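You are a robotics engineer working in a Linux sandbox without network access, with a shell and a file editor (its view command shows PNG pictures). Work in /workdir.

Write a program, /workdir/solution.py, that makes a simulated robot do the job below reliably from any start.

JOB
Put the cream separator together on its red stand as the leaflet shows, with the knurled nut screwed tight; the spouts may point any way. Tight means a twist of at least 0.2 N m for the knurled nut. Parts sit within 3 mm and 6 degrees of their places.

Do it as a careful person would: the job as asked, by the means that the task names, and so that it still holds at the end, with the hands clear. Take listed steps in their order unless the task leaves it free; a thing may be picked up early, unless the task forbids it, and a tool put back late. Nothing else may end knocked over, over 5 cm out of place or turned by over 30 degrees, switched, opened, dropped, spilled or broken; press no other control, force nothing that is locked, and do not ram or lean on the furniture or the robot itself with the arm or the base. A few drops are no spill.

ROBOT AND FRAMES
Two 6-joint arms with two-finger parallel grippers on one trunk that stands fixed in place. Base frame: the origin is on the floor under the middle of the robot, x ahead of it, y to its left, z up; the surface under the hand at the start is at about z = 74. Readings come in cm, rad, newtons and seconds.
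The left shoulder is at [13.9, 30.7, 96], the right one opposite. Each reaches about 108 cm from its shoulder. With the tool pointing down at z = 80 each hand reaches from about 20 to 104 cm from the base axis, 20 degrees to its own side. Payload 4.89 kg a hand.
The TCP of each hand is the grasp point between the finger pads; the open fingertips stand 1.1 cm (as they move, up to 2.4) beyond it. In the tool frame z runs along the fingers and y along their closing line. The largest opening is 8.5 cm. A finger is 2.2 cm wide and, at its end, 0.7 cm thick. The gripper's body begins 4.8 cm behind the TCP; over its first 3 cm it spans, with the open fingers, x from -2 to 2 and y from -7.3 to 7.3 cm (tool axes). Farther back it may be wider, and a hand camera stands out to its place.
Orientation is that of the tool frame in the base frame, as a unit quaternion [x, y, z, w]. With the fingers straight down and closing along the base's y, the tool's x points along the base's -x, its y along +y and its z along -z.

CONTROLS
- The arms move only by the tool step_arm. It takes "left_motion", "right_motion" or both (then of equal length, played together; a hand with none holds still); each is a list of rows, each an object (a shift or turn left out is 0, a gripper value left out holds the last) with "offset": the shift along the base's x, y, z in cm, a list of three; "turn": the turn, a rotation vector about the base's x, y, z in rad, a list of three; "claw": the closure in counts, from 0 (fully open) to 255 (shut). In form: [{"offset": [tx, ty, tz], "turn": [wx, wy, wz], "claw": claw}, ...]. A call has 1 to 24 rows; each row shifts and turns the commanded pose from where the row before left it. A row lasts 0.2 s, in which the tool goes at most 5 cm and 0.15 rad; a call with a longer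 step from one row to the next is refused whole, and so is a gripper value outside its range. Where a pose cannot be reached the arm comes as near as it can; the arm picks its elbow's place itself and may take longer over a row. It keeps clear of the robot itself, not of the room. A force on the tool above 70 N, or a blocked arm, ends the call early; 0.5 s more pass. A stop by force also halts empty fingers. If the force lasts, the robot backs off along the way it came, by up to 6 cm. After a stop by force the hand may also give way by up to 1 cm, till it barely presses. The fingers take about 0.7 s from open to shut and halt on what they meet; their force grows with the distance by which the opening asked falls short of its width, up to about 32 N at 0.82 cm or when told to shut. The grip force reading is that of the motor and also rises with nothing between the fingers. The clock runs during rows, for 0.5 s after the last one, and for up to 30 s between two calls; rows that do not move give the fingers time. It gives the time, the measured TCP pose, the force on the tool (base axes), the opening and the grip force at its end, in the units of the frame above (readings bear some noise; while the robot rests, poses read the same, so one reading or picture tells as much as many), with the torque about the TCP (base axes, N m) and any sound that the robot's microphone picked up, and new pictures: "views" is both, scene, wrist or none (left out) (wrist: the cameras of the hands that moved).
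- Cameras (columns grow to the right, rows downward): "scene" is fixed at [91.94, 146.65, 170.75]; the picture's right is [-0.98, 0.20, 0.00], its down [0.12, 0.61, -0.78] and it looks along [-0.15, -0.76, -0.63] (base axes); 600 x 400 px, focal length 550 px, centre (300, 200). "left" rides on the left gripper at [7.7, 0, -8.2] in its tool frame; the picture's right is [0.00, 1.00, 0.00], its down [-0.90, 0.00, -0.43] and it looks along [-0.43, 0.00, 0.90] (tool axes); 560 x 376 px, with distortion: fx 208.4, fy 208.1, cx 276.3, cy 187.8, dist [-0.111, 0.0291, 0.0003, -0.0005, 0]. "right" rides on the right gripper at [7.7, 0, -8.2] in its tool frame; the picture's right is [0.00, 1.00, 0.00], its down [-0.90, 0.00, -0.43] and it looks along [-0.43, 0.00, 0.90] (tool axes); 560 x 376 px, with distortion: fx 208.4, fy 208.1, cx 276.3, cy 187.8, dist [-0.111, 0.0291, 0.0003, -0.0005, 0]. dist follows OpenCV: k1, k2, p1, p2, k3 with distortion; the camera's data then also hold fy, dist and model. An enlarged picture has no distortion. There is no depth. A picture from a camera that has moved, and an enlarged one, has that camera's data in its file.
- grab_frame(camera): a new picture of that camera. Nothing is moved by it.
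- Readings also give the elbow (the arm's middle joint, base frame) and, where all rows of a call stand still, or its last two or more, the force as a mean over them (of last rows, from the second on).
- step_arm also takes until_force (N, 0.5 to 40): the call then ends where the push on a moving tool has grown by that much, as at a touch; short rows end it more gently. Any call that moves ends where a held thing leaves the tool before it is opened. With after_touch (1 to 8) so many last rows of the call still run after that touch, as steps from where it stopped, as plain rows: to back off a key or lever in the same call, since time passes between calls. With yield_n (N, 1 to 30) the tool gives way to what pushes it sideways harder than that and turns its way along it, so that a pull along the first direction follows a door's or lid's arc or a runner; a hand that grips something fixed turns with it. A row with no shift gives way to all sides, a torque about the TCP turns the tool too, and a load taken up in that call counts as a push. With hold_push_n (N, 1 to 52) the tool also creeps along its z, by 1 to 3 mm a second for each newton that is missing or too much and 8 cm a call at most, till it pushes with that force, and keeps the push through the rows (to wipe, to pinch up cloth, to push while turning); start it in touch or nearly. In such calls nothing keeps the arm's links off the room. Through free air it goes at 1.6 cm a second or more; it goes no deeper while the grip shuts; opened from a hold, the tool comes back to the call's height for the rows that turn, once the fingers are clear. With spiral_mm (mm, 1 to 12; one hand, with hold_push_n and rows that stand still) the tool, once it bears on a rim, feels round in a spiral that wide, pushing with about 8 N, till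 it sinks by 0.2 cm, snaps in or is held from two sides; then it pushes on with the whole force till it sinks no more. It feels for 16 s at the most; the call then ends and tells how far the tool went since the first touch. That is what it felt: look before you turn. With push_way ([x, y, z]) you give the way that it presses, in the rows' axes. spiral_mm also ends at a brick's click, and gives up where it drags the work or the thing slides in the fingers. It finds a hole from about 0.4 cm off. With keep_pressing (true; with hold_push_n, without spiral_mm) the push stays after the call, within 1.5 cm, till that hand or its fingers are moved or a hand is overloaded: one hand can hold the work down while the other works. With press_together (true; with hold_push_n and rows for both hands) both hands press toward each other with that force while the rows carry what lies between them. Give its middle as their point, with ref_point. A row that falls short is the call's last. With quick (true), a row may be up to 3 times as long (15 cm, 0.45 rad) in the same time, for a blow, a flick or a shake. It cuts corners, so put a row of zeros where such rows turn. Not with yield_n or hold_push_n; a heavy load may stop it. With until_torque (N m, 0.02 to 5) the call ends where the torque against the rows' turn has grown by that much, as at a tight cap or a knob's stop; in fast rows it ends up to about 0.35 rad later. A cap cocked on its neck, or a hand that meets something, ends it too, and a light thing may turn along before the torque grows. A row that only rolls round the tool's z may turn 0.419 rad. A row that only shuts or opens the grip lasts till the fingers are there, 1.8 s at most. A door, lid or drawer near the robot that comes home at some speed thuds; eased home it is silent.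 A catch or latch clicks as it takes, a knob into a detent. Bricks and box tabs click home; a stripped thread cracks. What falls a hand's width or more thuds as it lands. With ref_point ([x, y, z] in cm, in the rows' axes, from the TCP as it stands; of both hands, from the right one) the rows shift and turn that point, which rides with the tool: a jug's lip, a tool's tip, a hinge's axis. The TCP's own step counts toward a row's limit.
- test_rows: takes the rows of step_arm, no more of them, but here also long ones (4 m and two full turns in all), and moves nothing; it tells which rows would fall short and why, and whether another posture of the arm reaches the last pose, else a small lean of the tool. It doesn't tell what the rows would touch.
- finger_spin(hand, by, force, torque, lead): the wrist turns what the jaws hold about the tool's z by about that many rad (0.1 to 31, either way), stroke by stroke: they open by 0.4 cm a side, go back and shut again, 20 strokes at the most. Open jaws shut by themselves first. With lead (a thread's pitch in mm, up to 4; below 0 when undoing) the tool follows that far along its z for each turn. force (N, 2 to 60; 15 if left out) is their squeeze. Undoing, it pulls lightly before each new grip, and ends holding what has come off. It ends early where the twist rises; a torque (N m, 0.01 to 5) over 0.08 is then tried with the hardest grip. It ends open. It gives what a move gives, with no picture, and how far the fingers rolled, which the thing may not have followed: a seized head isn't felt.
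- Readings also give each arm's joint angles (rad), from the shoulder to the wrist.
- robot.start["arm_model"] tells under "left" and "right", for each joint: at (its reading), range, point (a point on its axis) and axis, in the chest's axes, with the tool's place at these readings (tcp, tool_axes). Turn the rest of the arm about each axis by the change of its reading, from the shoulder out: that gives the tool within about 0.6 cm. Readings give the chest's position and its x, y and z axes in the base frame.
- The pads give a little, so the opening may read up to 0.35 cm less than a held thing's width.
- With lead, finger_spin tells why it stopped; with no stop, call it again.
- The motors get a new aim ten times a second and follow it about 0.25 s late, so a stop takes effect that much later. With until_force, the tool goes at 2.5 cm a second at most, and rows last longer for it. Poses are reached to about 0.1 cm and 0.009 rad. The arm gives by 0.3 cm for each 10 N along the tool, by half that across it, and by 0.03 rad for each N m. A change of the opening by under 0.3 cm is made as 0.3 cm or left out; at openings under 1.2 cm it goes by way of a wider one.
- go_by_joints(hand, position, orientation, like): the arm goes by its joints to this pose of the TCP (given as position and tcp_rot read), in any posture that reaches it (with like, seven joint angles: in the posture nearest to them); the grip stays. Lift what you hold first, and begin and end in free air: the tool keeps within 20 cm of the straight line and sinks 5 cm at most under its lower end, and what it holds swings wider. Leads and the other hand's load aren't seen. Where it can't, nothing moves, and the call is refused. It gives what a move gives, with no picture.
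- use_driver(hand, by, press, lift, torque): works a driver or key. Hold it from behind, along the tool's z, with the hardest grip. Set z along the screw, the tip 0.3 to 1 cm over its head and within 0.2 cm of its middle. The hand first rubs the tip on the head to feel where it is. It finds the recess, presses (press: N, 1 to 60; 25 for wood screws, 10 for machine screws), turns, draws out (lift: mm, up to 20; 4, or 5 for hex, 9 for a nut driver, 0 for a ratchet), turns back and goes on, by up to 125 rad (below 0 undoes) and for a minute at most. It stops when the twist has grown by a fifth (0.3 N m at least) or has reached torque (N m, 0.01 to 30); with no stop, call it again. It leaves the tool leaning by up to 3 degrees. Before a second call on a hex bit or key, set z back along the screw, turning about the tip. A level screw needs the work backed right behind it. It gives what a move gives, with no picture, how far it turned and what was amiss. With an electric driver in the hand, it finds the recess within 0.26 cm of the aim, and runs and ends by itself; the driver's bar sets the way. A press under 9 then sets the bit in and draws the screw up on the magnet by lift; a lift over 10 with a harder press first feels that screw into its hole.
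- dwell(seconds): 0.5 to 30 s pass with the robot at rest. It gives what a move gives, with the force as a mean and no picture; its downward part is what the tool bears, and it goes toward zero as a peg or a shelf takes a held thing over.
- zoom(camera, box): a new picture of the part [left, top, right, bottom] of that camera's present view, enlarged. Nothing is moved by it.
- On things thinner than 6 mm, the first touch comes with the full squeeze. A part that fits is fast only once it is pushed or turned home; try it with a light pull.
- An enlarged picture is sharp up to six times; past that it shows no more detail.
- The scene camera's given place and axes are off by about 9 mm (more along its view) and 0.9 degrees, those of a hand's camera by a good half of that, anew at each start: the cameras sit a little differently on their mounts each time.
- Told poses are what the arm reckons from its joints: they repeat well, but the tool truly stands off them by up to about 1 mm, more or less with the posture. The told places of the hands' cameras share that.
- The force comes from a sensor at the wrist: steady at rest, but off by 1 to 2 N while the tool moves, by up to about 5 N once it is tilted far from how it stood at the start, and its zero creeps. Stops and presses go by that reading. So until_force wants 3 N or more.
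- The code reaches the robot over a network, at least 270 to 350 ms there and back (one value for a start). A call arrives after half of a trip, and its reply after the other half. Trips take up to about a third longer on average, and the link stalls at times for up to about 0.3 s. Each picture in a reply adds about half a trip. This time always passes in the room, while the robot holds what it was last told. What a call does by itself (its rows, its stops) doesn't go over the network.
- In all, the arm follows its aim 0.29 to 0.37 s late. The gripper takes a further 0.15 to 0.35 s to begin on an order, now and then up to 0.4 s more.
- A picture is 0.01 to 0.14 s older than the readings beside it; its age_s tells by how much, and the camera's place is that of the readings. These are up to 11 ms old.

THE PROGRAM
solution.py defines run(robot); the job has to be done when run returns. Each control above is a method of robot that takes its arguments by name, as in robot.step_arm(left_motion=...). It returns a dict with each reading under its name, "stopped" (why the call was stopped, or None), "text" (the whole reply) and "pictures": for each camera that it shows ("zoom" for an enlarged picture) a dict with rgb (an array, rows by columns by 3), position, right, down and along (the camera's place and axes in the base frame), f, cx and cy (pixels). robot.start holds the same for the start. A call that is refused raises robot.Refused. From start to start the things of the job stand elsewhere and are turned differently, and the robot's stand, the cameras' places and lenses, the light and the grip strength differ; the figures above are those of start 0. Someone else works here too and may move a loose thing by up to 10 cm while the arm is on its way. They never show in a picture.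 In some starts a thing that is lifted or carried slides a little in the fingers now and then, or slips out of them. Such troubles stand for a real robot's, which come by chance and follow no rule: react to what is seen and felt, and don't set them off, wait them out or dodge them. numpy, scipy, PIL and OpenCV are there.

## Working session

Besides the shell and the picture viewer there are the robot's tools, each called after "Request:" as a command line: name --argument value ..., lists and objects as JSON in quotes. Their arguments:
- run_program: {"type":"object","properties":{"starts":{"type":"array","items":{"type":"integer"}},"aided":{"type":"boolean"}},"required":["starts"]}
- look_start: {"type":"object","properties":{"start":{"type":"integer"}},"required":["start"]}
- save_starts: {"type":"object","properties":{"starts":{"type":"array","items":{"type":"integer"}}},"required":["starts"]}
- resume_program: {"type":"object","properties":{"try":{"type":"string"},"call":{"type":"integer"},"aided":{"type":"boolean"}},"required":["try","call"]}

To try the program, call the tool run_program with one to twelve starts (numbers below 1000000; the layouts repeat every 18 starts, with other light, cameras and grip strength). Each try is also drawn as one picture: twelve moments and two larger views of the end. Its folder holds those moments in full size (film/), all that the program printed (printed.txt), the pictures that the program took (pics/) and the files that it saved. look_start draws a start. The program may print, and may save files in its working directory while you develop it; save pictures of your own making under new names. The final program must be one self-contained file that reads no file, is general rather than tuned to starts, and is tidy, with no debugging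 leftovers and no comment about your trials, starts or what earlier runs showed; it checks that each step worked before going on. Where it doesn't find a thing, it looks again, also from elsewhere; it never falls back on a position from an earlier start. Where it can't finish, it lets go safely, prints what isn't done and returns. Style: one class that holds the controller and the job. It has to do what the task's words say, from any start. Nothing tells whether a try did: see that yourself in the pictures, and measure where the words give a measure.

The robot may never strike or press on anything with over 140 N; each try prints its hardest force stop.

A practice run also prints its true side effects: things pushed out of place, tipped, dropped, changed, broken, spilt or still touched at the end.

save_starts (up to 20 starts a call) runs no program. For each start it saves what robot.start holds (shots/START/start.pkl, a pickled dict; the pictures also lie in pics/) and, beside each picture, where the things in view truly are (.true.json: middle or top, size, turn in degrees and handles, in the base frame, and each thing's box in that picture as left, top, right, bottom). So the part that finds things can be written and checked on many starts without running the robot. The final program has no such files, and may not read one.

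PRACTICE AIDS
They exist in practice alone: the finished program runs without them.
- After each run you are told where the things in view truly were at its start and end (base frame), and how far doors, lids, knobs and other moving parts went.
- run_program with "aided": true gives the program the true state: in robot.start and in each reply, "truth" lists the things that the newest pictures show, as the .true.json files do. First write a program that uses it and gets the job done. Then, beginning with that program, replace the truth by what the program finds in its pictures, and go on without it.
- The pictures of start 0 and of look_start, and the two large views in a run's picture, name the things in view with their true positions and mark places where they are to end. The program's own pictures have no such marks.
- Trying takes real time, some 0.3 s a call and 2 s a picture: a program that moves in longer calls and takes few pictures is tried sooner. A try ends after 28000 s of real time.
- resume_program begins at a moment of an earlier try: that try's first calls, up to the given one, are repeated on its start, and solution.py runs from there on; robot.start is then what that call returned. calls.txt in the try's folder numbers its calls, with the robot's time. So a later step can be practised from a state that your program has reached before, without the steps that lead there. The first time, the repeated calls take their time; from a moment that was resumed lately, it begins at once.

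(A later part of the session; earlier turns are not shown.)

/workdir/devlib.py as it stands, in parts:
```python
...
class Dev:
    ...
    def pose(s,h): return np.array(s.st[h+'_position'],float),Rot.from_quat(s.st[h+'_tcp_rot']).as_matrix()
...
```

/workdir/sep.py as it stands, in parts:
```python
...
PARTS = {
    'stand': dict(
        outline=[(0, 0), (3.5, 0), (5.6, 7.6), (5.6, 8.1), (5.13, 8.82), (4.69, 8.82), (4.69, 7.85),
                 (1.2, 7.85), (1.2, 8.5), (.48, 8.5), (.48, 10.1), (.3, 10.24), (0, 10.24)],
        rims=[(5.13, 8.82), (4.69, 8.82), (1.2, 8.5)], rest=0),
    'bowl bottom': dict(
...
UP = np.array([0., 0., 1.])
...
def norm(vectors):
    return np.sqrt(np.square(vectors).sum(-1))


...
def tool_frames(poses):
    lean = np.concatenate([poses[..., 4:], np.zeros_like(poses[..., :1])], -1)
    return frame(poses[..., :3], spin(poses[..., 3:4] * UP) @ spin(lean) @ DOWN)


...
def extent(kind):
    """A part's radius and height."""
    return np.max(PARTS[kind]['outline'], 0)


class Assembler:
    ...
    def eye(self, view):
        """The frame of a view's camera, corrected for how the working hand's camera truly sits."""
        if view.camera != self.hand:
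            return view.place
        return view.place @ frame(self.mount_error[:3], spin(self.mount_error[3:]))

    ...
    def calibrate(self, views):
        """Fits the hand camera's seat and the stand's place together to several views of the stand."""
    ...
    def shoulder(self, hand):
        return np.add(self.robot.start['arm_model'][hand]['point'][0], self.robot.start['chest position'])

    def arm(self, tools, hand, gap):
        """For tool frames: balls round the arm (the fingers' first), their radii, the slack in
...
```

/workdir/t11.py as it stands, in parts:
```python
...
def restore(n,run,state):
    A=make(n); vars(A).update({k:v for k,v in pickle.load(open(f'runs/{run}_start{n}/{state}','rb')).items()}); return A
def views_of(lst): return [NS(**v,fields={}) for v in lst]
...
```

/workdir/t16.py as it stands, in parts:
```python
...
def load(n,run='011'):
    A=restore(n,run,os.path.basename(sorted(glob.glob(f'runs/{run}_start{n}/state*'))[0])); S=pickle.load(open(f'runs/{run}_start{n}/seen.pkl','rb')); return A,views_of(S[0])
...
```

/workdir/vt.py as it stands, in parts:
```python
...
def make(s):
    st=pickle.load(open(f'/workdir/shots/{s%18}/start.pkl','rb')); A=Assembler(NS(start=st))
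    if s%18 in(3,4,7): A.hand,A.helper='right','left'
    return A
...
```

```bash
cd /workdir && grep -E "calibrate" runs/013_start27/log.txt; awk '/ADD skim milk/,0' runs/013_start27/log.txt | grep -E "fit|inspect|force=5|grip" | cut -c1-165; python3 - <<'EOF'
import re,glob,numpy as np,collections
num=lambda s:[float(x) for x in re.findall(r'-?\d+\.?\d*',s)]
D=collections.defaultdict(list)
for f in sorted(glob.glob('runs/013_*/log.txt')):
    L=open(f).read().split('\n')
    for i,l in enumerate(L):
        if 'inspect' in l and 'True' in l:
            fit=next(x for x in L[i-1::-1] if ' fit ' in x); k=l.split('inspect ')[1].split(' True')[0]
            if 'TRUE' not in fit or f[14:16] in('21','22','25'): continue
            t=np.array(num(fit.split('TRUE')[1])[:2]); e=np.array(num(fit.split('[')[1])[:2]); D[k].append([*(e-t),*t])
for k,v in D.items(): v=np.array(v); print(k,v.mean(0).round(2),v.std(0).round(2))
EOF
```

```text
 18    26 calibrate True [69.65 32.98 74.  ] [-0.34 -0.19  0.11 -0.14  0.74 -0.62]
216   512    fit skim milk spout q0.84 [110.86  44.76  73.98] d [-0.02 -0.16 -0.02] tilt [-0.  0.] TRUE [110.92  44.69] [74.0, 81.1] tilt 0 yaw -104.0
216   512   grip skim milk spout [107.2   48.64  82.21  -2.57  -0.     0.8 ]
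219   522    fit skim milk spout q0.95 [110.99  44.73  74.  ] d [ 0.13 -0.03  0.02] tilt [-0.  0.] TRUE [110.92  44.69] [74.0, 81.1] tilt 0 yaw -104.0
226   538    fit skim milk spout q0.87 [70.   31.82 95.68] d [ 0.43 -1.16  1.17] tilt [-11.   -3.7] TRUE [69.77 32.47] [94.0, 104.8] tilt 11 yaw -105.0
229   549    play l 18 force=5 [66.09 36.66 90.48] F -1.0 0.7 0.3 T 0.02 -0.18 -0.07 gap 0.64 
231   552    fit skim milk spout q0.82 [69.63 32.98 82.13] d [-0.01 -0.01  0.03] tilt [-0.   0.2] TRUE [69.57 32.97] [82.1, 89.2] tilt 0 yaw -105.0
231   552   inspect skim milk spout True miss [-0.01 -0.01  0.03]
235   559    fit cream spout q0.86 [83.23 44.9  73.99] d [ 0.02 -0.   -0.01] tilt [ 0. -0.] TRUE [83.28 44.82] [74.0, 77.3] tilt 0 yaw 46.0
235   559   grip cream spout [82.96 50.19 78.17  0.05  0.   -0.  ]
237   562    fit cream spout q0.89 [83.39 44.92 74.  ] d [0.16 0.02 0.01] tilt [ 0. -0.] TRUE [83.28 44.82] [74.0, 77.3] tilt 0 yaw 46.0
243   574    fit cream spout q0.83 [69.86 32.98 94.61] d [0.2  0.03 0.15] tilt [-1.  -0.2] TRUE [69.74 32.96] [94.3, 98.0] tilt 1 yaw 48.0
246   582    play l 14 force=5 [69.24 38.29 92.73] F 1.1 -0.2 -0.9 T 0.05 0.16 0.01 gap 0.75 
248   584    fit cream spout q0.78 [69.59 33.   88.56] d [-0.06  0.02  0.21] tilt [0.  0.6] TRUE [69.54 32.96] [88.5, 91.8] tilt 0 yaw 48.0
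248   584   inspect cream spout True miss [-0.06  0.02  0.21]
248   584   grip float chamber [71.98 59.42 79.28 -0.    0.   -0.  ]
250   587    fit float chamber q0.89 [72.26 54.09 73.96] d [ 0.28 -0.03 -0.04] tilt [ 0. -0.] TRUE [72.2 54.1] [74.0, 78.7] tilt 0 yaw -132.0
256   600    fit float chamber q0.84 [69.89 32.73 94.74] d [ 0.32 -0.22  0.34] tilt [-3.1 -1.2] TRUE [69.7 32.8] [94.2, 100.0] tilt 4 yaw -112.0
259   607    play l 12 force=5 [68.07 38.02 96.47] F 1.1 0.0 -1.5 T 0.04 0.18 0.02 gap 0.68 
261   609    fit float chamber q0.85 [69.55 32.96 91.03] d [-0.07 -0.03  0.03] tilt [0.5 0.6] TRUE [69.4 32.9] [91.1, 95.8] tilt 0 yaw -112.0
261   609   inspect float chamber True miss [-0.07 -0.03  0.03]
261   609   grip float [62.69 42.43 77.88  1.31  0.   -0.  ]
263   615    fit float q0.80 [62.83 42.6  73.96] d [ 0.14  0.17 -0.04] tilt [-0.  0.] TRUE [62.8 42.4] [74.0, 76.8] tilt 0 yaw -111.0
270   632    fit float q0.52 [69.69 32.84 97.86] d [ 0.09 -0.08 -0.23] tilt [ 4.1 -0.3] TRUE [69.6 32.7] [97.3, 100.2] tilt 1 yaw -113.0
272   638    play l 14 force=5 [69.58 33.3  97.31] F 0.1 0.0 -0.7 T -0.02 0.01 -0.01 gap 1.33 | STOP row 9 (left hand): the force on the tool cha
274   639    fit float q0.59 [69.61 33.   98.11] d [ 0.02  0.07 -0.14] tilt [ 1.5 -0.2] TRUE [69.6 32.9] [97.7, 100.6] tilt 1 yaw -113.0
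277   646    play l 14 force=5 [69.47 33.31 97.31] F -0.1 -0.2 -0.3 T 0.03 -0.01 -0.01 gap 1.33 | STOP row 9 (left hand): the force on the tool cha
279   648    fit float q0.73 [69.54 33.05 97.75] d [ 0.02  0.17 -0.42] tilt [ 0.5 -0.1] TRUE [69.5 32.9] [97.7, 100.6] tilt 1 yaw -113.0
282   655    play l 14 force=5 [69.65 33.23 97.25] F 0.4 -0.4 0.0 T 0.05 0.05 -0.01 gap 1.33 | STOP row 13 (left hand): the force on the tool ch
284   657    fit float q0.73 [69.67 32.85 92.66] d [ 0.08 -0.09  0.11] tilt [ 1.6 -1.1] TRUE [69.7 32.8] [92.6, 95.4] tilt 0 yaw -113.0
284   657   inspect float True miss [ 0.08 -0.09  0.11]
284   657   grip milk tank [82.47 69.78 81.84  1.31 -0.17 -0.  ]
286   662    fit milk tank q0.78 [91.36 67.39 74.03] d [ 0.19 -0.06  0.03] tilt [ 0. -0.] TRUE [91.4 67.3] [74.0, 81.9] tilt 0 yaw -131.0
292   677    fit milk tank q0.87 [69.58 32.96 98.17] d [-0.09  0.14 -0.08] tilt [-0.4 -0.1] TRUE [69.3 32.8] [98.1, 106.1] tilt 0 yaw -131.0
295   684    play l 12 force=5 [ 60.91  35.08 103.16] F -0.5 -0.1 -1.7 T 0.14 0.04 0.03 gap 0.33 
297   686    fit milk tank q0.92 [69.52 32.94 95.03] d [-0.06  0.01  0.03] tilt [-0.3  0.1] TRUE [69.3 32.8] [95.1, 103.0] tilt 0 yaw -131.0
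297   686   inspect milk tank True miss [-0.06  0.01  0.03]
297   686   grip tap plug [49.12 -3.14 84.92  1.31  0.    0.  ]
299   690    fit tap plug q0.67 [49.14 -3.06 74.81] d [0.02 0.08 0.01] tilt [-0.  0.] TRUE [49.  -3.2] [74.8, 84.3] tilt 0 yaw -155.0
306   706    fit tap plug q0.62 [ 69.5   32.85 105.53] d [-0.04 -0.23  0.09] tilt [-0.9  1.2] TRUE [69.6 32.9] [105.4, 114.9] tilt 1 yaw -155.0
311   721    fit tap plug q0.67 [69.34 32.9  97.66] d [ 0.16  0.12 -0.01] tilt [ 1.4 -1. ] TRUE [69.2 32.8] [97.5, 107.2] tilt 3 yaw -154.0
316   732    fit tap plug q0.69 [69.34 32.98 96.29] d [-0.19 -0.   -0.01] tilt [ 1.2 -0.9] TRUE [69.2 32.8] [96.3, 105.8] tilt 2 yaw -154.0
316   732   inspect tap plug True miss [-0.19 -0.   -0.01]
bowl bottom [-4.000e-02  2.000e-02  6.968e+01  3.288e+01] [0.04 0.1  0.04 0.06]
rubber ring [2.000e-02 3.000e-02 6.966e+01 3.290e+01] [0.04 0.07 0.05 0.05]
skimming disc [0.000e+00 2.000e-02 6.967e+01 3.288e+01] [0.05 0.07 0.05 0.06]
necked disc [-5.000e-02  7.000e-02  6.971e+01  3.284e+01] [0.05 0.08 0.06 0.05]
bowl hood [2.000e-02 1.000e-02 6.966e+01 3.290e+01] [0.07 0.06 0.07 0.07]
knurled nut [-0.000e+00  2.000e-02  6.962e+01  3.289e+01] [0.07 0.07 0.04 0.06]
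skim milk spout [ 1.000e-02 -1.000e-02  6.962e+01  3.292e+01] [0.07 0.08 0.03 0.05]
cream spout [1.000e-02 4.000e-02 6.964e+01 3.290e+01] [0.06 0.06 0.07 0.05]
float chamber [8.000e-02 3.000e-02 6.958e+01 3.290e+01] [0.07 0.09 0.1  0.05]
float [ 1.000e-02 -1.000e-02  6.961e+01  3.292e+01] [0.06 0.13 0.12 0.11]
milk tank [7.000e-02 5.000e-02 6.959e+01 3.286e+01] [0.09 0.13 0.12 0.12]
tap plug [-3.000e-02  1.000e-02  6.964e+01  3.288e+01] [0.1  0.09 0.18 0.12]
```

```bash
cd /workdir && cat > t20.py <<'EOF'
from t11 import *
import re,glob
num=lambda s:[float(x) for x in re.findall(r'-?\d+\.?\d*',s)]
for n in (18,20,22,23,24,25,27,32,33,35):
    F=pickle.load(open(f'runs/013_start{n}/fits.pkl','rb')); L=[l for l in open(f'runs/013_start{n}/log.txt') if '    fit ' in l]
    assert len(F)==len(L)
    rows=[]
    for f,l in zip(F,L):
        if 'TRUE' not in l or f['kind']=='stand' or float(l.split(' q')[1][:4])<.7: continue
        t=np.array(num(l.split('TRUE')[1])[:3]); tilt=float(l.split('TRUE')[1].split('tilt')[1].split()[0])
        if tilt>1 or 'spout' in f['kind'] or 'plug' in f['kind']: continue
        e=f['P'][:3,3]-t
        if norm(e)>.7: continue
        C=f['views'][0]['place']; p=t+UP*extent(f['kind'])[1]*.7; d=p-C[:3,3]
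        # lateral error = error of the ray, at known height
        ray=d/d[2]; e2=e[:2]-ray[:2]*e[2]
        J=np.c_[C[:3,:3],np.array([np.cross(C[:3,i],d) for i in range(3)]).T]; J=J[:2]-ray[:2,None]*J[2]
        rows.append((e2,J,f['kind'],f['n']))
    e=np.concatenate([r[0] for r in rows]); J=np.vstack([r[1] for r in rows]); B=np.tile(np.eye(2),(len(rows),1))
    S=np.r_[.3,.3,.3,.01,.01,.01,.1,.1]; A_=np.c_[J,B]*S/.06; x=np.linalg.solve(A_.T@A_+np.eye(8),A_.T@e/.06)*S
    print(n,len(rows),'rms %.3f -> %.3f'%(np.sqrt((e**2).mean()),(e-np.c_[J,B]@x).std()),'max %.2f'%np.abs(e).max(),'resid mount',x[:3],np.degrees(x[3:6]),'base',x[6:],'cal',F[-1]['cal']*[1,1,1,57,57,57])
EOF
python3 t20.py
```

```text
18 38 rms 0.126 -> 0.039 max 0.30 resid mount [-0.02  0.07 -0.22] [ 0.07  0.12 -0.09] base [ 0.05 -0.08] cal [-0.43 -0.13 -0.54  0.15 -0.76  0.09]
20 39 rms 0.081 -> 0.038 max 0.23 resid mount [-0.06 -0.01 -0.25] [-0.15  0.14 -0.  ] base [-0.03 -0.05] cal [-0.29  0.4   0.84 -0.32 -0.29 -0.15]
22 39 rms 0.063 -> 0.040 max 0.21 resid mount [ 0.06 -0.12 -0.12] [-0.39 -0.21  0.53] base [-0.01 -0.05] cal [ 0.19  0.14 -0.73 -0.6   0.17  0.89]
23 38 rms 0.063 -> 0.041 max 0.20 resid mount [ 0.01 -0.08 -0.06] [-0.29 -0.11  0.27] base [ 0.04 -0.03] cal [-0.11 -0.43 -1.38  0.29 -0.01  0.13]
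24 37 rms 0.106 -> 0.047 max 0.33 resid mount [-0.02 -0.09 -0.24] [-0.3   0.12 -0.64] base [0.03 0.09] cal [ 0.07 -0.08  0.09 -0.51  0.11 -0.95]
25 39 rms 0.123 -> 0.037 max 0.22 resid mount [ 0.03 -0.   -0.04] [-0.07 -0.07 -0.07] base [0.1  0.11] cal [-0.15  0.06 -0.75  0.07  0.1  -0.24]
27 40 rms 0.095 -> 0.053 max 0.36 resid mount [-0.03  0.02 -0.24] [-0.05  0.16 -0.28] base [0.03 0.06] cal [-0.34 -0.19  0.11 -0.14  0.74 -0.62]
32 41 rms 0.059 -> 0.038 max 0.17 resid mount [ 0.01 -0.04 -0.06] [-0.16 -0.05  0.25] base [-0.03  0.06] cal [-1.08  0.08 -0.56 -0.02 -0.4   0.82]
33 38 rms 0.056 -> 0.040 max 0.13 resid mount [ 0.01 -0.07 -0.15] [-0.24 -0.05 -0.06] base [-0.04  0.05] cal [ 0.86 -0.22 -0.36 -0.03  0.16  0.3 ]
35 38 rms 0.067 -> 0.038 max 0.19 resid mount [ 0.04 -0.11 -0.16] [-0.37 -0.06  0.27] base [-0.03  0.05] cal [ 0.35  0.12 -0.85  0.2  -0.22  0.15]
```

```bash
cd /workdir && cat > t21.py <<'EOF'
from t11 import *
import re,glob
num=lambda s:[float(x) for x in re.findall(r'-?\d+\.?\d*',s)]
RUNS=(18,20,22,23,24,25,27,32,33,35); DATA={}
for n in RUNS:
    F=pickle.load(open(f'runs/013_start{n}/fits.pkl','rb')); L=[l for l in open(f'runs/013_start{n}/log.txt') if '    fit ' in l]
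    rows=[]
    for f,l in zip(F,L):
        if 'TRUE' not in l or f['kind']=='stand' or float(l.split(' q')[1][:4])<.7: continue
        t=np.array(num(l.split('TRUE')[1])[:3]); tilt=float(l.split('TRUE')[1].split('tilt')[1].split()[0])
        if tilt>1 or 'spout' in f['kind'] or 'plug' in f['kind']: continue
        e=f['P'][:3,3]-t
        if norm(e)>.7: continue
        C=f['views'][0]['place']; p=t+UP*extent(f['kind'])[1]*.7; d=p-C[:3,3]
        ray=d/d[2]; e2=e[:2]-ray[:2]*e[2]
        J=np.c_[C[:3,:3],np.array([np.cross(C[:3,i],d) for i in range(3)]).T]; J=J[:2]-ray[:2,None]*J[2]
        rows.append((e2,J))
    DATA[n]=dict(e=np.concatenate([r[0] for r in rows]),J=np.vstack([r[1] for r in rows]),cal=F[-1]['cal'],views=views_of([f['views'][0] for f in F if f['kind']=='stand']))
def evaluate(show=False):
    out=[]
    for n in RUNS:
        D=DATA[n]; A=restore(n,'013',os.path.basename(sorted(glob.glob(f'runs/013_start{n}/state*'))[0])); A.mount_error=np.zeros(6); A.table=74.; A.stack[0].pose[2,3]=74
        A.calibrate(D['views']); e=D['e']+D['J']@(A.mount_error-D['cal']); e=e.reshape(-1,2); e=e-e.mean(0)
        out.append((np.sqrt((e**2).mean()),np.abs(e).max(),A.mount_error[2]-D['cal'][2]))
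    out=np.array(out); return out.mean(0),out[:,0]
if __name__=='__main__':
    base=list(PARTS['stand']['rims']); np.set_printoptions(precision=3)
    print('base',*evaluate())
    for dz in (.08,.16,.24,-.08):
        PARTS['stand']['rims']=[(r,z+dz) for r,z in base]; print('dz',dz,*evaluate())
    for s in (1.005,1.01,1.015,.995,.99):
        PARTS['stand']['rims']=[(r*s,z) for r,z in base]; print('scale',s,*evaluate())
EOF
time python3 t21.py
```

```text
base [0.053 0.174 0.   ] [0.067 0.058 0.053 0.045 0.065 0.039 0.073 0.041 0.045 0.047]
dz 0.08 [ 0.066  0.22  -0.071] [0.087 0.072 0.058 0.052 0.081 0.052 0.094 0.049 0.054 0.06 ]
dz 0.16 [ 0.083  0.278 -0.142] [0.109 0.088 0.07  0.066 0.102 0.07  0.119 0.062 0.068 0.078]
dz 0.24 [ 0.103  0.343 -0.213] [0.132 0.104 0.088 0.084 0.124 0.092 0.144 0.078 0.085 0.098]
dz -0.08 [0.049 0.158 0.071] [0.051 0.048 0.059 0.05  0.058 0.039 0.059 0.042 0.044 0.043]
scale 1.005 [ 0.06   0.206 -0.088] [0.076 0.068 0.061 0.049 0.071 0.043 0.078 0.045 0.051 0.056]
scale 1.01 [ 0.067  0.247 -0.172] [0.084 0.078 0.07  0.057 0.077 0.049 0.082 0.052 0.058 0.065]
scale 1.015 [ 0.075  0.292 -0.256] [0.092 0.089 0.079 0.062 0.085 0.056 0.088 0.06  0.066 0.076]
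scale 0.995 [0.05  0.155 0.091] [0.06  0.05  0.05  0.046 0.061 0.04  0.068 0.04  0.042 0.042]
scale 0.99 [0.05  0.141 0.18 ] [0.056 0.045 0.049 0.051 0.059 0.043 0.066 0.044 0.043 0.042]
real	0m51.213s
user	0m50.557s
sys	0m1.885s
```

```bash
cd /workdir && cat > t22.py <<'EOF'
from t21 import *
np.set_printoptions(precision=3)
def res(p):
    PARTS['stand']['rims']=[tuple(x) for x in p.reshape(-1,2)]; out=[]
    for n in RUNS:
        D=DATA[n]; A=restore(n,'013',os.path.basename(sorted(glob.glob(f'runs/013_start{n}/state*'))[0])); A.mount_error=np.zeros(6); A.table=74.; A.stack[0].pose[2,3]=74
        A.calibrate(D['views']); e=(D['e']+D['J']@(A.mount_error-D['cal'])).reshape(-1,2); out.append((e-e.mean(0)).ravel())
    return np.concatenate(out)
p=np.array([5.10,8.78,4.66,8.78,1.2,8.5]); r=res(p); print(r.std(),np.abs(r).max())
J=np.array([(res(p+.04*d)-r)/.04 for d in np.eye(6)]).T
for lam in (.03,.06,.15):
    x=-np.linalg.solve(J.T@J/.05**2+np.eye(6)/lam**2,J.T@r/.05**2); r2=res(p+x); print(lam,p+x,r2.std(),np.abs(r2).max())
EOF
time python3 t22.py
```

```text
0.04874666458403836 0.20455299973086033
0.03 [5.113 8.702 4.666 8.837 1.247 8.525] 0.05018547247368149 0.2386072808090483
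0.06 [5.145 8.586 4.647 8.915 1.247 8.58 ] 0.05938901542912468 0.24573427315705665
0.15 [5.193 8.416 4.62  9.011 1.223 8.7  ] 0.07288108152294509 0.2876190142393383
real	0m52.118s
user	0m51.178s
sys	0m2.027s
```

```bash
cd /workdir && python3 - <<'EOF'
import re,glob,numpy as np,collections
num=lambda s:[float(x) for x in re.findall(r'-?\d+\.?\d*',s)]
D=collections.defaultdict(list); N=collections.defaultdict(list)
for f in sorted(glob.glob('runs/013_*/log.txt')):
    c=0
    for l in open(f):
        if 'lowered' in l: c+=1
        if 'inspect' in l:
            k=re.split(' True| False',l.split('inspect ')[1])[0]; m=num(l.split('[')[1]); D[k].append((np.hypot(m[0],m[1]),m[2])); N[k].append(c); c=0
for k,v in D.items(): v=np.array(v); print(f'{k:16s} xy',np.sort(v[:,0])[-6:].round(2),'z',np.sort(v[:,1])[[0,1,len(v)//2,-2,-1]],'lowerings',sorted(N[k])[-4:])
EOF
grep -h "fit float q" runs/013_*/log.txt | grep -E " 9[78]\.[0-9]* *\] d" | cut -c14-150; grep -h "inspect cream" -B1 runs/013_*/log.txt | grep fit | cut -c14-150
```

```text
bowl bottom      xy [0.04 0.04 0.05 0.05 0.06 0.06] z [0.   0.01 0.06 0.1  0.14] lowerings [1, 1, 1, 1]
rubber ring      xy [0.05 0.05 0.06 0.08 0.09 0.11] z [-0.1  -0.09 -0.05 -0.04 -0.04] lowerings [1, 1, 1, 1]
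skimming disc    xy [0.09 0.1  0.1  0.1  0.11 0.12] z [0.01 0.02 0.07 0.13 0.13] lowerings [1, 1, 1, 1]
necked disc      xy [0.04 0.05 0.05 0.05 0.06 0.07] z [0.07 0.07 0.08 0.11 0.12] lowerings [1, 1, 1, 1]
bowl hood        xy [0.04 0.04 0.06 0.08 0.08 0.17] z [-0.13 -0.11 -0.08 -0.05 -0.04] lowerings [1, 1, 1, 2]
knurled nut      xy [0.08 0.08 0.09 0.09 0.11 0.12] z [-0.07 -0.06  0.8   0.88  0.89] lowerings [1, 1, 1, 1]
skim milk spout  xy [0.03 0.04 0.04 0.05 0.05 0.05] z [-0.01  0.    0.03  0.07  0.13] lowerings [1, 1, 2, 2]
cream spout      xy [0.05 0.05 0.06 0.06 0.08 0.09] z [0.12 0.13 0.16 0.21 0.21] lowerings [1, 1, 1, 1]
float chamber    xy [0.04 0.07 0.08 0.08 0.13 0.45] z [-0.05 -0.04  0.01  0.05  0.09] lowerings [1, 1, 1, 1]
float            xy [0.09 0.09 0.12 0.14 0.15 0.16] z [-0.12 -0.05  0.01  0.11  0.19] lowerings [1, 1, 1, 3]
milk tank        xy [0.06 0.06 0.06 0.08 0.08 0.17] z [0.03 0.09 0.1  0.12 0.14] lowerings [1, 1, 1, 1]
tap plug         xy [0.07 0.08 0.08 0.09 0.1  0.19] z [-0.03 -0.01  0.02  0.04  0.06] lowerings [1, 1, 1, 1]
fit float q0.76 [69.7  32.7  98.13] d [ 0.02 -0.2  -0.15] tilt [ 0.7 -0.1] TRUE [69.8 33. ] [98.3, 101.1] tilt 0 yaw -146.0
fit float q0.73 [69.66 32.73 98.05] d [ 0.03 -0.07 -0.11] tilt [-0.1  0.2] TRUE [69.5 32.9] [98.2, 101.0] tilt 0 yaw -131.0
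fit float q0.68 [ 72.56 -26.04  98.1 ] d [-0.07 -0.05 -0.02] tilt [ 0.7 -0.1] TRUE [ 72.6 -25.9] [98.1, 101.0] tilt 0 yaw 169.0
fit float q0.81 [69.77 32.87 97.93] d [ 0.06  0.01 -0.11] tilt [0.7 0.6] TRUE [69.7 32.9] [98.1, 100.9] tilt 0 yaw -118.0
fit float q0.75 [69.63 33.05 98.27] d [0.06 0.01 0.14] tilt [1.3 0.1] TRUE [69.7 33. ] [98.1, 100.9] tilt 0 yaw -150.0
fit float q0.76 [ 72.6  -25.84  98.19] d [ 0.08  0.11 -0.09] tilt [ 0.5 -0.6] TRUE [ 72.4 -25.9] [98.3, 101.1] tilt 0 yaw -180.0
fit float q0.52 [69.69 32.84 97.86] d [ 0.09 -0.08 -0.23] tilt [ 4.1 -0.3] TRUE [69.6 32.7] [97.3, 100.2] tilt 1 yaw -113.0
fit float q0.59 [69.61 33.   98.11] d [ 0.02  0.07 -0.14] tilt [ 1.5 -0.2] TRUE [69.6 32.9] [97.7, 100.6] tilt 1 yaw -113.0
fit float q0.73 [69.54 33.05 97.75] d [ 0.02  0.17 -0.42] tilt [ 0.5 -0.1] TRUE [69.5 32.9] [97.7, 100.6] tilt 1 yaw -113.0
fit float q0.72 [69.82 32.92 98.02] d [ 0.18  0.   -0.05] tilt [-1.1 -2.4] TRUE [69.7 32.9] [98.1, 100.9] tilt 0 yaw -116.0
fit float q0.74 [69.72 33.22 98.  ] d [-0.    0.24 -0.14] tilt [1.3 0.1] TRUE [69.7 33.1] [98.1, 101.0] tilt 1 yaw -165.0
fit float q0.66 [69.46 32.9  98.14] d [-0.06 -0.1   0.17] tilt [-2.5  0.4] TRUE [69.5 32.9] [98.0, 100.8] tilt 0 yaw -149.0
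fit cream spout q0.80 [69.64 32.86 88.56] d [-0.09 -0.02  0.21] tilt [-0.1  0.5] TRUE [69.59 32.91] [88.5, 91.8] tilt 0 yaw 43.0
fit cream spout q0.81 [69.6  32.81 88.54] d [-0.04  0.    0.18] tilt [-0.1 -0.5] TRUE [69.55 32.85] [88.5, 91.8] tilt 0 yaw 45.0
fit cream spout q0.84 [ 72.5  -26.09  88.52] d [0.   0.03 0.18] tilt [-0.1  0.2] TRUE [ 72.46 -26.11] [88.5, 91.8] tilt 0 yaw 19.0
fit cream spout q0.85 [69.77 32.79 88.46] d [ 0.05 -0.01  0.12] tilt [-0.3 -0.6] TRUE [69.71 32.8 ] [88.5, 91.8] tilt 0 yaw 50.0
fit cream spout q0.84 [69.71 33.09 88.49] d [-0.02  0.04  0.14] tilt [-0.5 -0.7] TRUE [69.65 32.96] [88.5, 91.8] tilt 0 yaw 65.0
fit cream spout q0.80 [ 72.6  -26.    88.47] d [ 0.02 -0.05  0.13] tilt [-0.1  0.3] TRUE [ 72.51 -25.97] [88.5, 91.8] tilt 0 yaw -22.0
fit cream spout q0.78 [69.59 33.   88.56] d [-0.06  0.02  0.21] tilt [0.  0.6] TRUE [69.54 32.96] [88.5, 91.8] tilt 0 yaw 48.0
fit cream spout q0.86 [69.68 32.97 88.49] d [ 0.08 -0.    0.16] tilt [-0.1 -0. ] TRUE [69.69 32.9 ] [88.5, 91.8] tilt 0 yaw 58.0
fit cream spout q0.83 [69.62 33.03 88.5 ] d [0.04 0.04 0.15] tilt [ 0.5 -0.2] TRUE [69.73 32.92] [88.5, 91.8] tilt 0 yaw 67.0
fit cream spout q0.84 [69.66 32.94 88.48] d [ 0.04 -0.02  0.15] tilt [ 0.  -0.7] TRUE [69.69 32.91] [88.5, 91.8] tilt 0 yaw 21.0
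```

```bash
cd /workdir && cat > t23.py <<'EOF'
from t11 import *
import re,glob
num=lambda s:[float(x) for x in re.findall(r'-?\d+\.?\d*',s)]
def info(A,pose):
    T=tool_frames(np.array(pose,float))[None]; b,r,s,_=A.arm(T,A.hand,2); base=A.shoulder(A.hand); w=(b[0,15]+5*b[0,16])/6
    own=b[0,:20]; links=b[0,20:]
    d=norm(own[:,None]-links[-3:])-r[:20,None]-5.8
    return 'slack %.1f wrist %s hdist %.1f upper %.1f minx %.1f'%(s[0],w.round(1),norm((w-base)[:2]),d.min(),(own[:,0]-r[:20]).min())
A=restore(21,'013','state037_rubberring.pkl') if os.path.exists('runs/013_start21/state037_rubberring.pkl') else None
print(A.shoulder('right'),A.robot.start['arm_model']['right']['point'][:2])
for z in (78.06,82.8): print('FAIL',info(A,[45.57,-30.94,z,-2.98,0,.8]))
out=[]
for f in glob.glob('runs/01[0123]_*/log.txt'):
    n=int(f.split('start')[1].split('/')[0]); B=make(n)
    if n==21: continue
    for l in open(f):
        if '  grip ' in l:
            p=num(l.split('[')[1])
            if len(p)==6: i=info(B,p); out.append((float(i.split('hdist')[1].split()[0]),n,l.split('grip')[1].strip(),i))
for o in sorted(out)[:14]: print(o[1:])
EOF
python3 t23.py; grep -h "grip rubber" runs/013_*/log.txt | cut -c1-90 | uniq; python3 -c "
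import json;d=json.load(open('/workdir/shots/3/pics/000_scene.json'));print(d)" | cut -c1-300
```

```text
[  6.01 -42.    96.  ] [[6.0, -42.0, 0.0], [13.09, -30.16, 0.0]]
FAIL slack 0.5 wrist [ 21.4 -32.   88. ] hdist 18.3 upper 1.4 minx 13.7
FAIL slack 0.5 wrist [ 21.4 -32.   92.8] hdist 18.3 upper 2.5 minx 13.7
(3, 'tap plug [ 33.84 -40.96  84.93  -0.     0.    -0.  ]', 'slack 2.4 wrist [ 24.9 -36.5 109.1] hdist 19.7 upper 7.1 minx 14.1')
(3, 'tap plug [ 33.9  -41.01  84.74  -2.11   0.     0.  ]', 'slack 2.5 wrist [ 25.  -36.5 108.9] hdist 19.7 upper 7.0 minx 14.2')
(7, 'tap plug [ 31.9  -31.35  84.92  -0.    -0.    -0.  ]', 'slack 2.6 wrist [ 22.  -30.3 109.1] hdist 19.8 upper 7.2 minx 16.2')
(7, 'tap plug [ 31.93 -31.28  84.92   2.36  -0.     0.  ]', 'slack 2.7 wrist [ 22.  -30.2 109.1] hdist 19.9 upper 7.2 minx 16.2')
(25, 'tap plug [ 31.92 -31.21  84.91   0.    -0.    -0.  ]', 'slack 2.7 wrist [ 22.  -30.2 109.1] hdist 19.9 upper 7.2 minx 16.3')
(25, 'tap plug [ 31.99 -31.17  84.96  -1.84   0.     0.  ]', 'slack 2.8 wrist [ 22.  -30.2 109.2] hdist 19.9 upper 7.3 minx 16.3')
(7, 'tap plug [ 32.07 -31.22  84.67  -1.85   0.     0.  ]', 'slack 2.8 wrist [ 22.1 -30.2 108.9] hdist 20.0 upper 7.2 minx 16.4')
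(25, 'necked disc [ 26.63 -21.58  81.09   1.05  -0.     0.  ]', 'slack 3.7 wrist [ 17.1 -24.5 105.3] hdist 20.7 upper 6.1 minx 11.8')
(22, 'necked disc [ 29.14 -22.93  81.09   1.05  -0.     0.  ]', 'slack 4.8 wrist [ 19.4 -25.2 105.3] hdist 21.5 upper 6.9 minx 14.1')
(22, 'tap plug [ 34.82 -33.12  84.91  -0.    -0.     0.  ]', 'slack 5.0 wrist [ 25.  -31.5 109.1] hdist 21.7 upper 8.7 minx 18.4')
(22, 'tap plug [ 34.86 -33.1   85.02   2.62  -0.     0.  ]', 'slack 3.4 wrist [ 25.  -31.5 109.2] hdist 21.7 upper 8.8 minx 18.4')
(4, 'tap plug [ 34.91 -33.03  84.91  -0.     0.    -0.  ]', 'slack 5.1 wrist [ 25.  -31.5 109.1] hdist 21.8 upper 8.8 minx 18.5')
(4, 'tap plug [ 34.99 -32.92  84.76   2.63  -0.     0.  ]', 'slack 3.3 wrist [ 25.1 -31.4 109. ] hdist 21.9 upper 8.8 minx 18.7')
(25, 'knurled nut [ 35.88 -49.67  76.6    1.05   0.    -0.  ]', 'slack 5.8 wrist [ 28.2 -43.2 100.8] hdist 22.3 upper 6.3 minx 14.6')
 37    71   grip rubber ring [63.47  2.16 78.07 -2.33 -0.    0.8 ]
 48    87   grip rubber ring [63.5  -1.65 78.08 -2.43 -0.    0.8 ]
 37    75   grip rubber ring [ 45.57 -30.94  78.06  -2.98  -0.     0.8 ]
 41    86   grip rubber ring [ 45.57 -30.94  78.06  -2.98  -0.     0.8 ]
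 44    90   grip rubber ring [ 45.57 -30.94  78.06  -2.98  -0.     0.8 ]
 47    94   grip rubber ring [ 45.57 -30.94  78.06  -2.98  -0.     0.8 ]
 50    98   grip rubber ring [ 45.57 -30.94  78.06  -2.98  -0.     0.8 ]
 53   102   grip rubber ring [ 45.57 -30.94  78.06  -2.98  -0.     0.8 ]
 56   105   grip rubber ring [ 45.57 -30.94  78.06  -2.98  -0.     0.8 ]
 37    74   grip rubber ring [ 44.5  -36.12  78.06   0.34   0.     0.8 ]
 37    74   grip rubber ring [58.31  4.96 78.06  0.87  0.    0.8 ]
 37    69   grip rubber ring [69.03  0.71 78.08 -1.97  0.    0.8 ]
 36    74   grip rubber ring [ 46.67 -32.88  78.06   0.07   0.     0.8 ]
 48    90   grip rubber ring [54.05  8.73 78.07  0.87 -0.    0.8 ]
 35    71   grip rubber ring [55.11  7.7  78.06 -2.29  0.    0.8 ]
 37    73   grip rubber ring [54.41  7.87 78.07 -2.35 -0.    0.8 ]
 37    71   grip rubber ring [59.11  6.17 78.07 -2.3  -0.    0.8 ]
 37    74   grip rubber ring [66.89  1.34 78.06 -1.98 -0.    0.8 ]
{'position': [107.36, 20.87, 218.96], 'right': [-0.7987, 0.6018, 0.0], 'down': [0.5489, 0.7285, -0.4098], 'along': [-0.2466, -0.3273, -0.9122], 'f': 549.5, 'cx': 300.0, 'cy': 200.0, 'age_s': 0.068}
```

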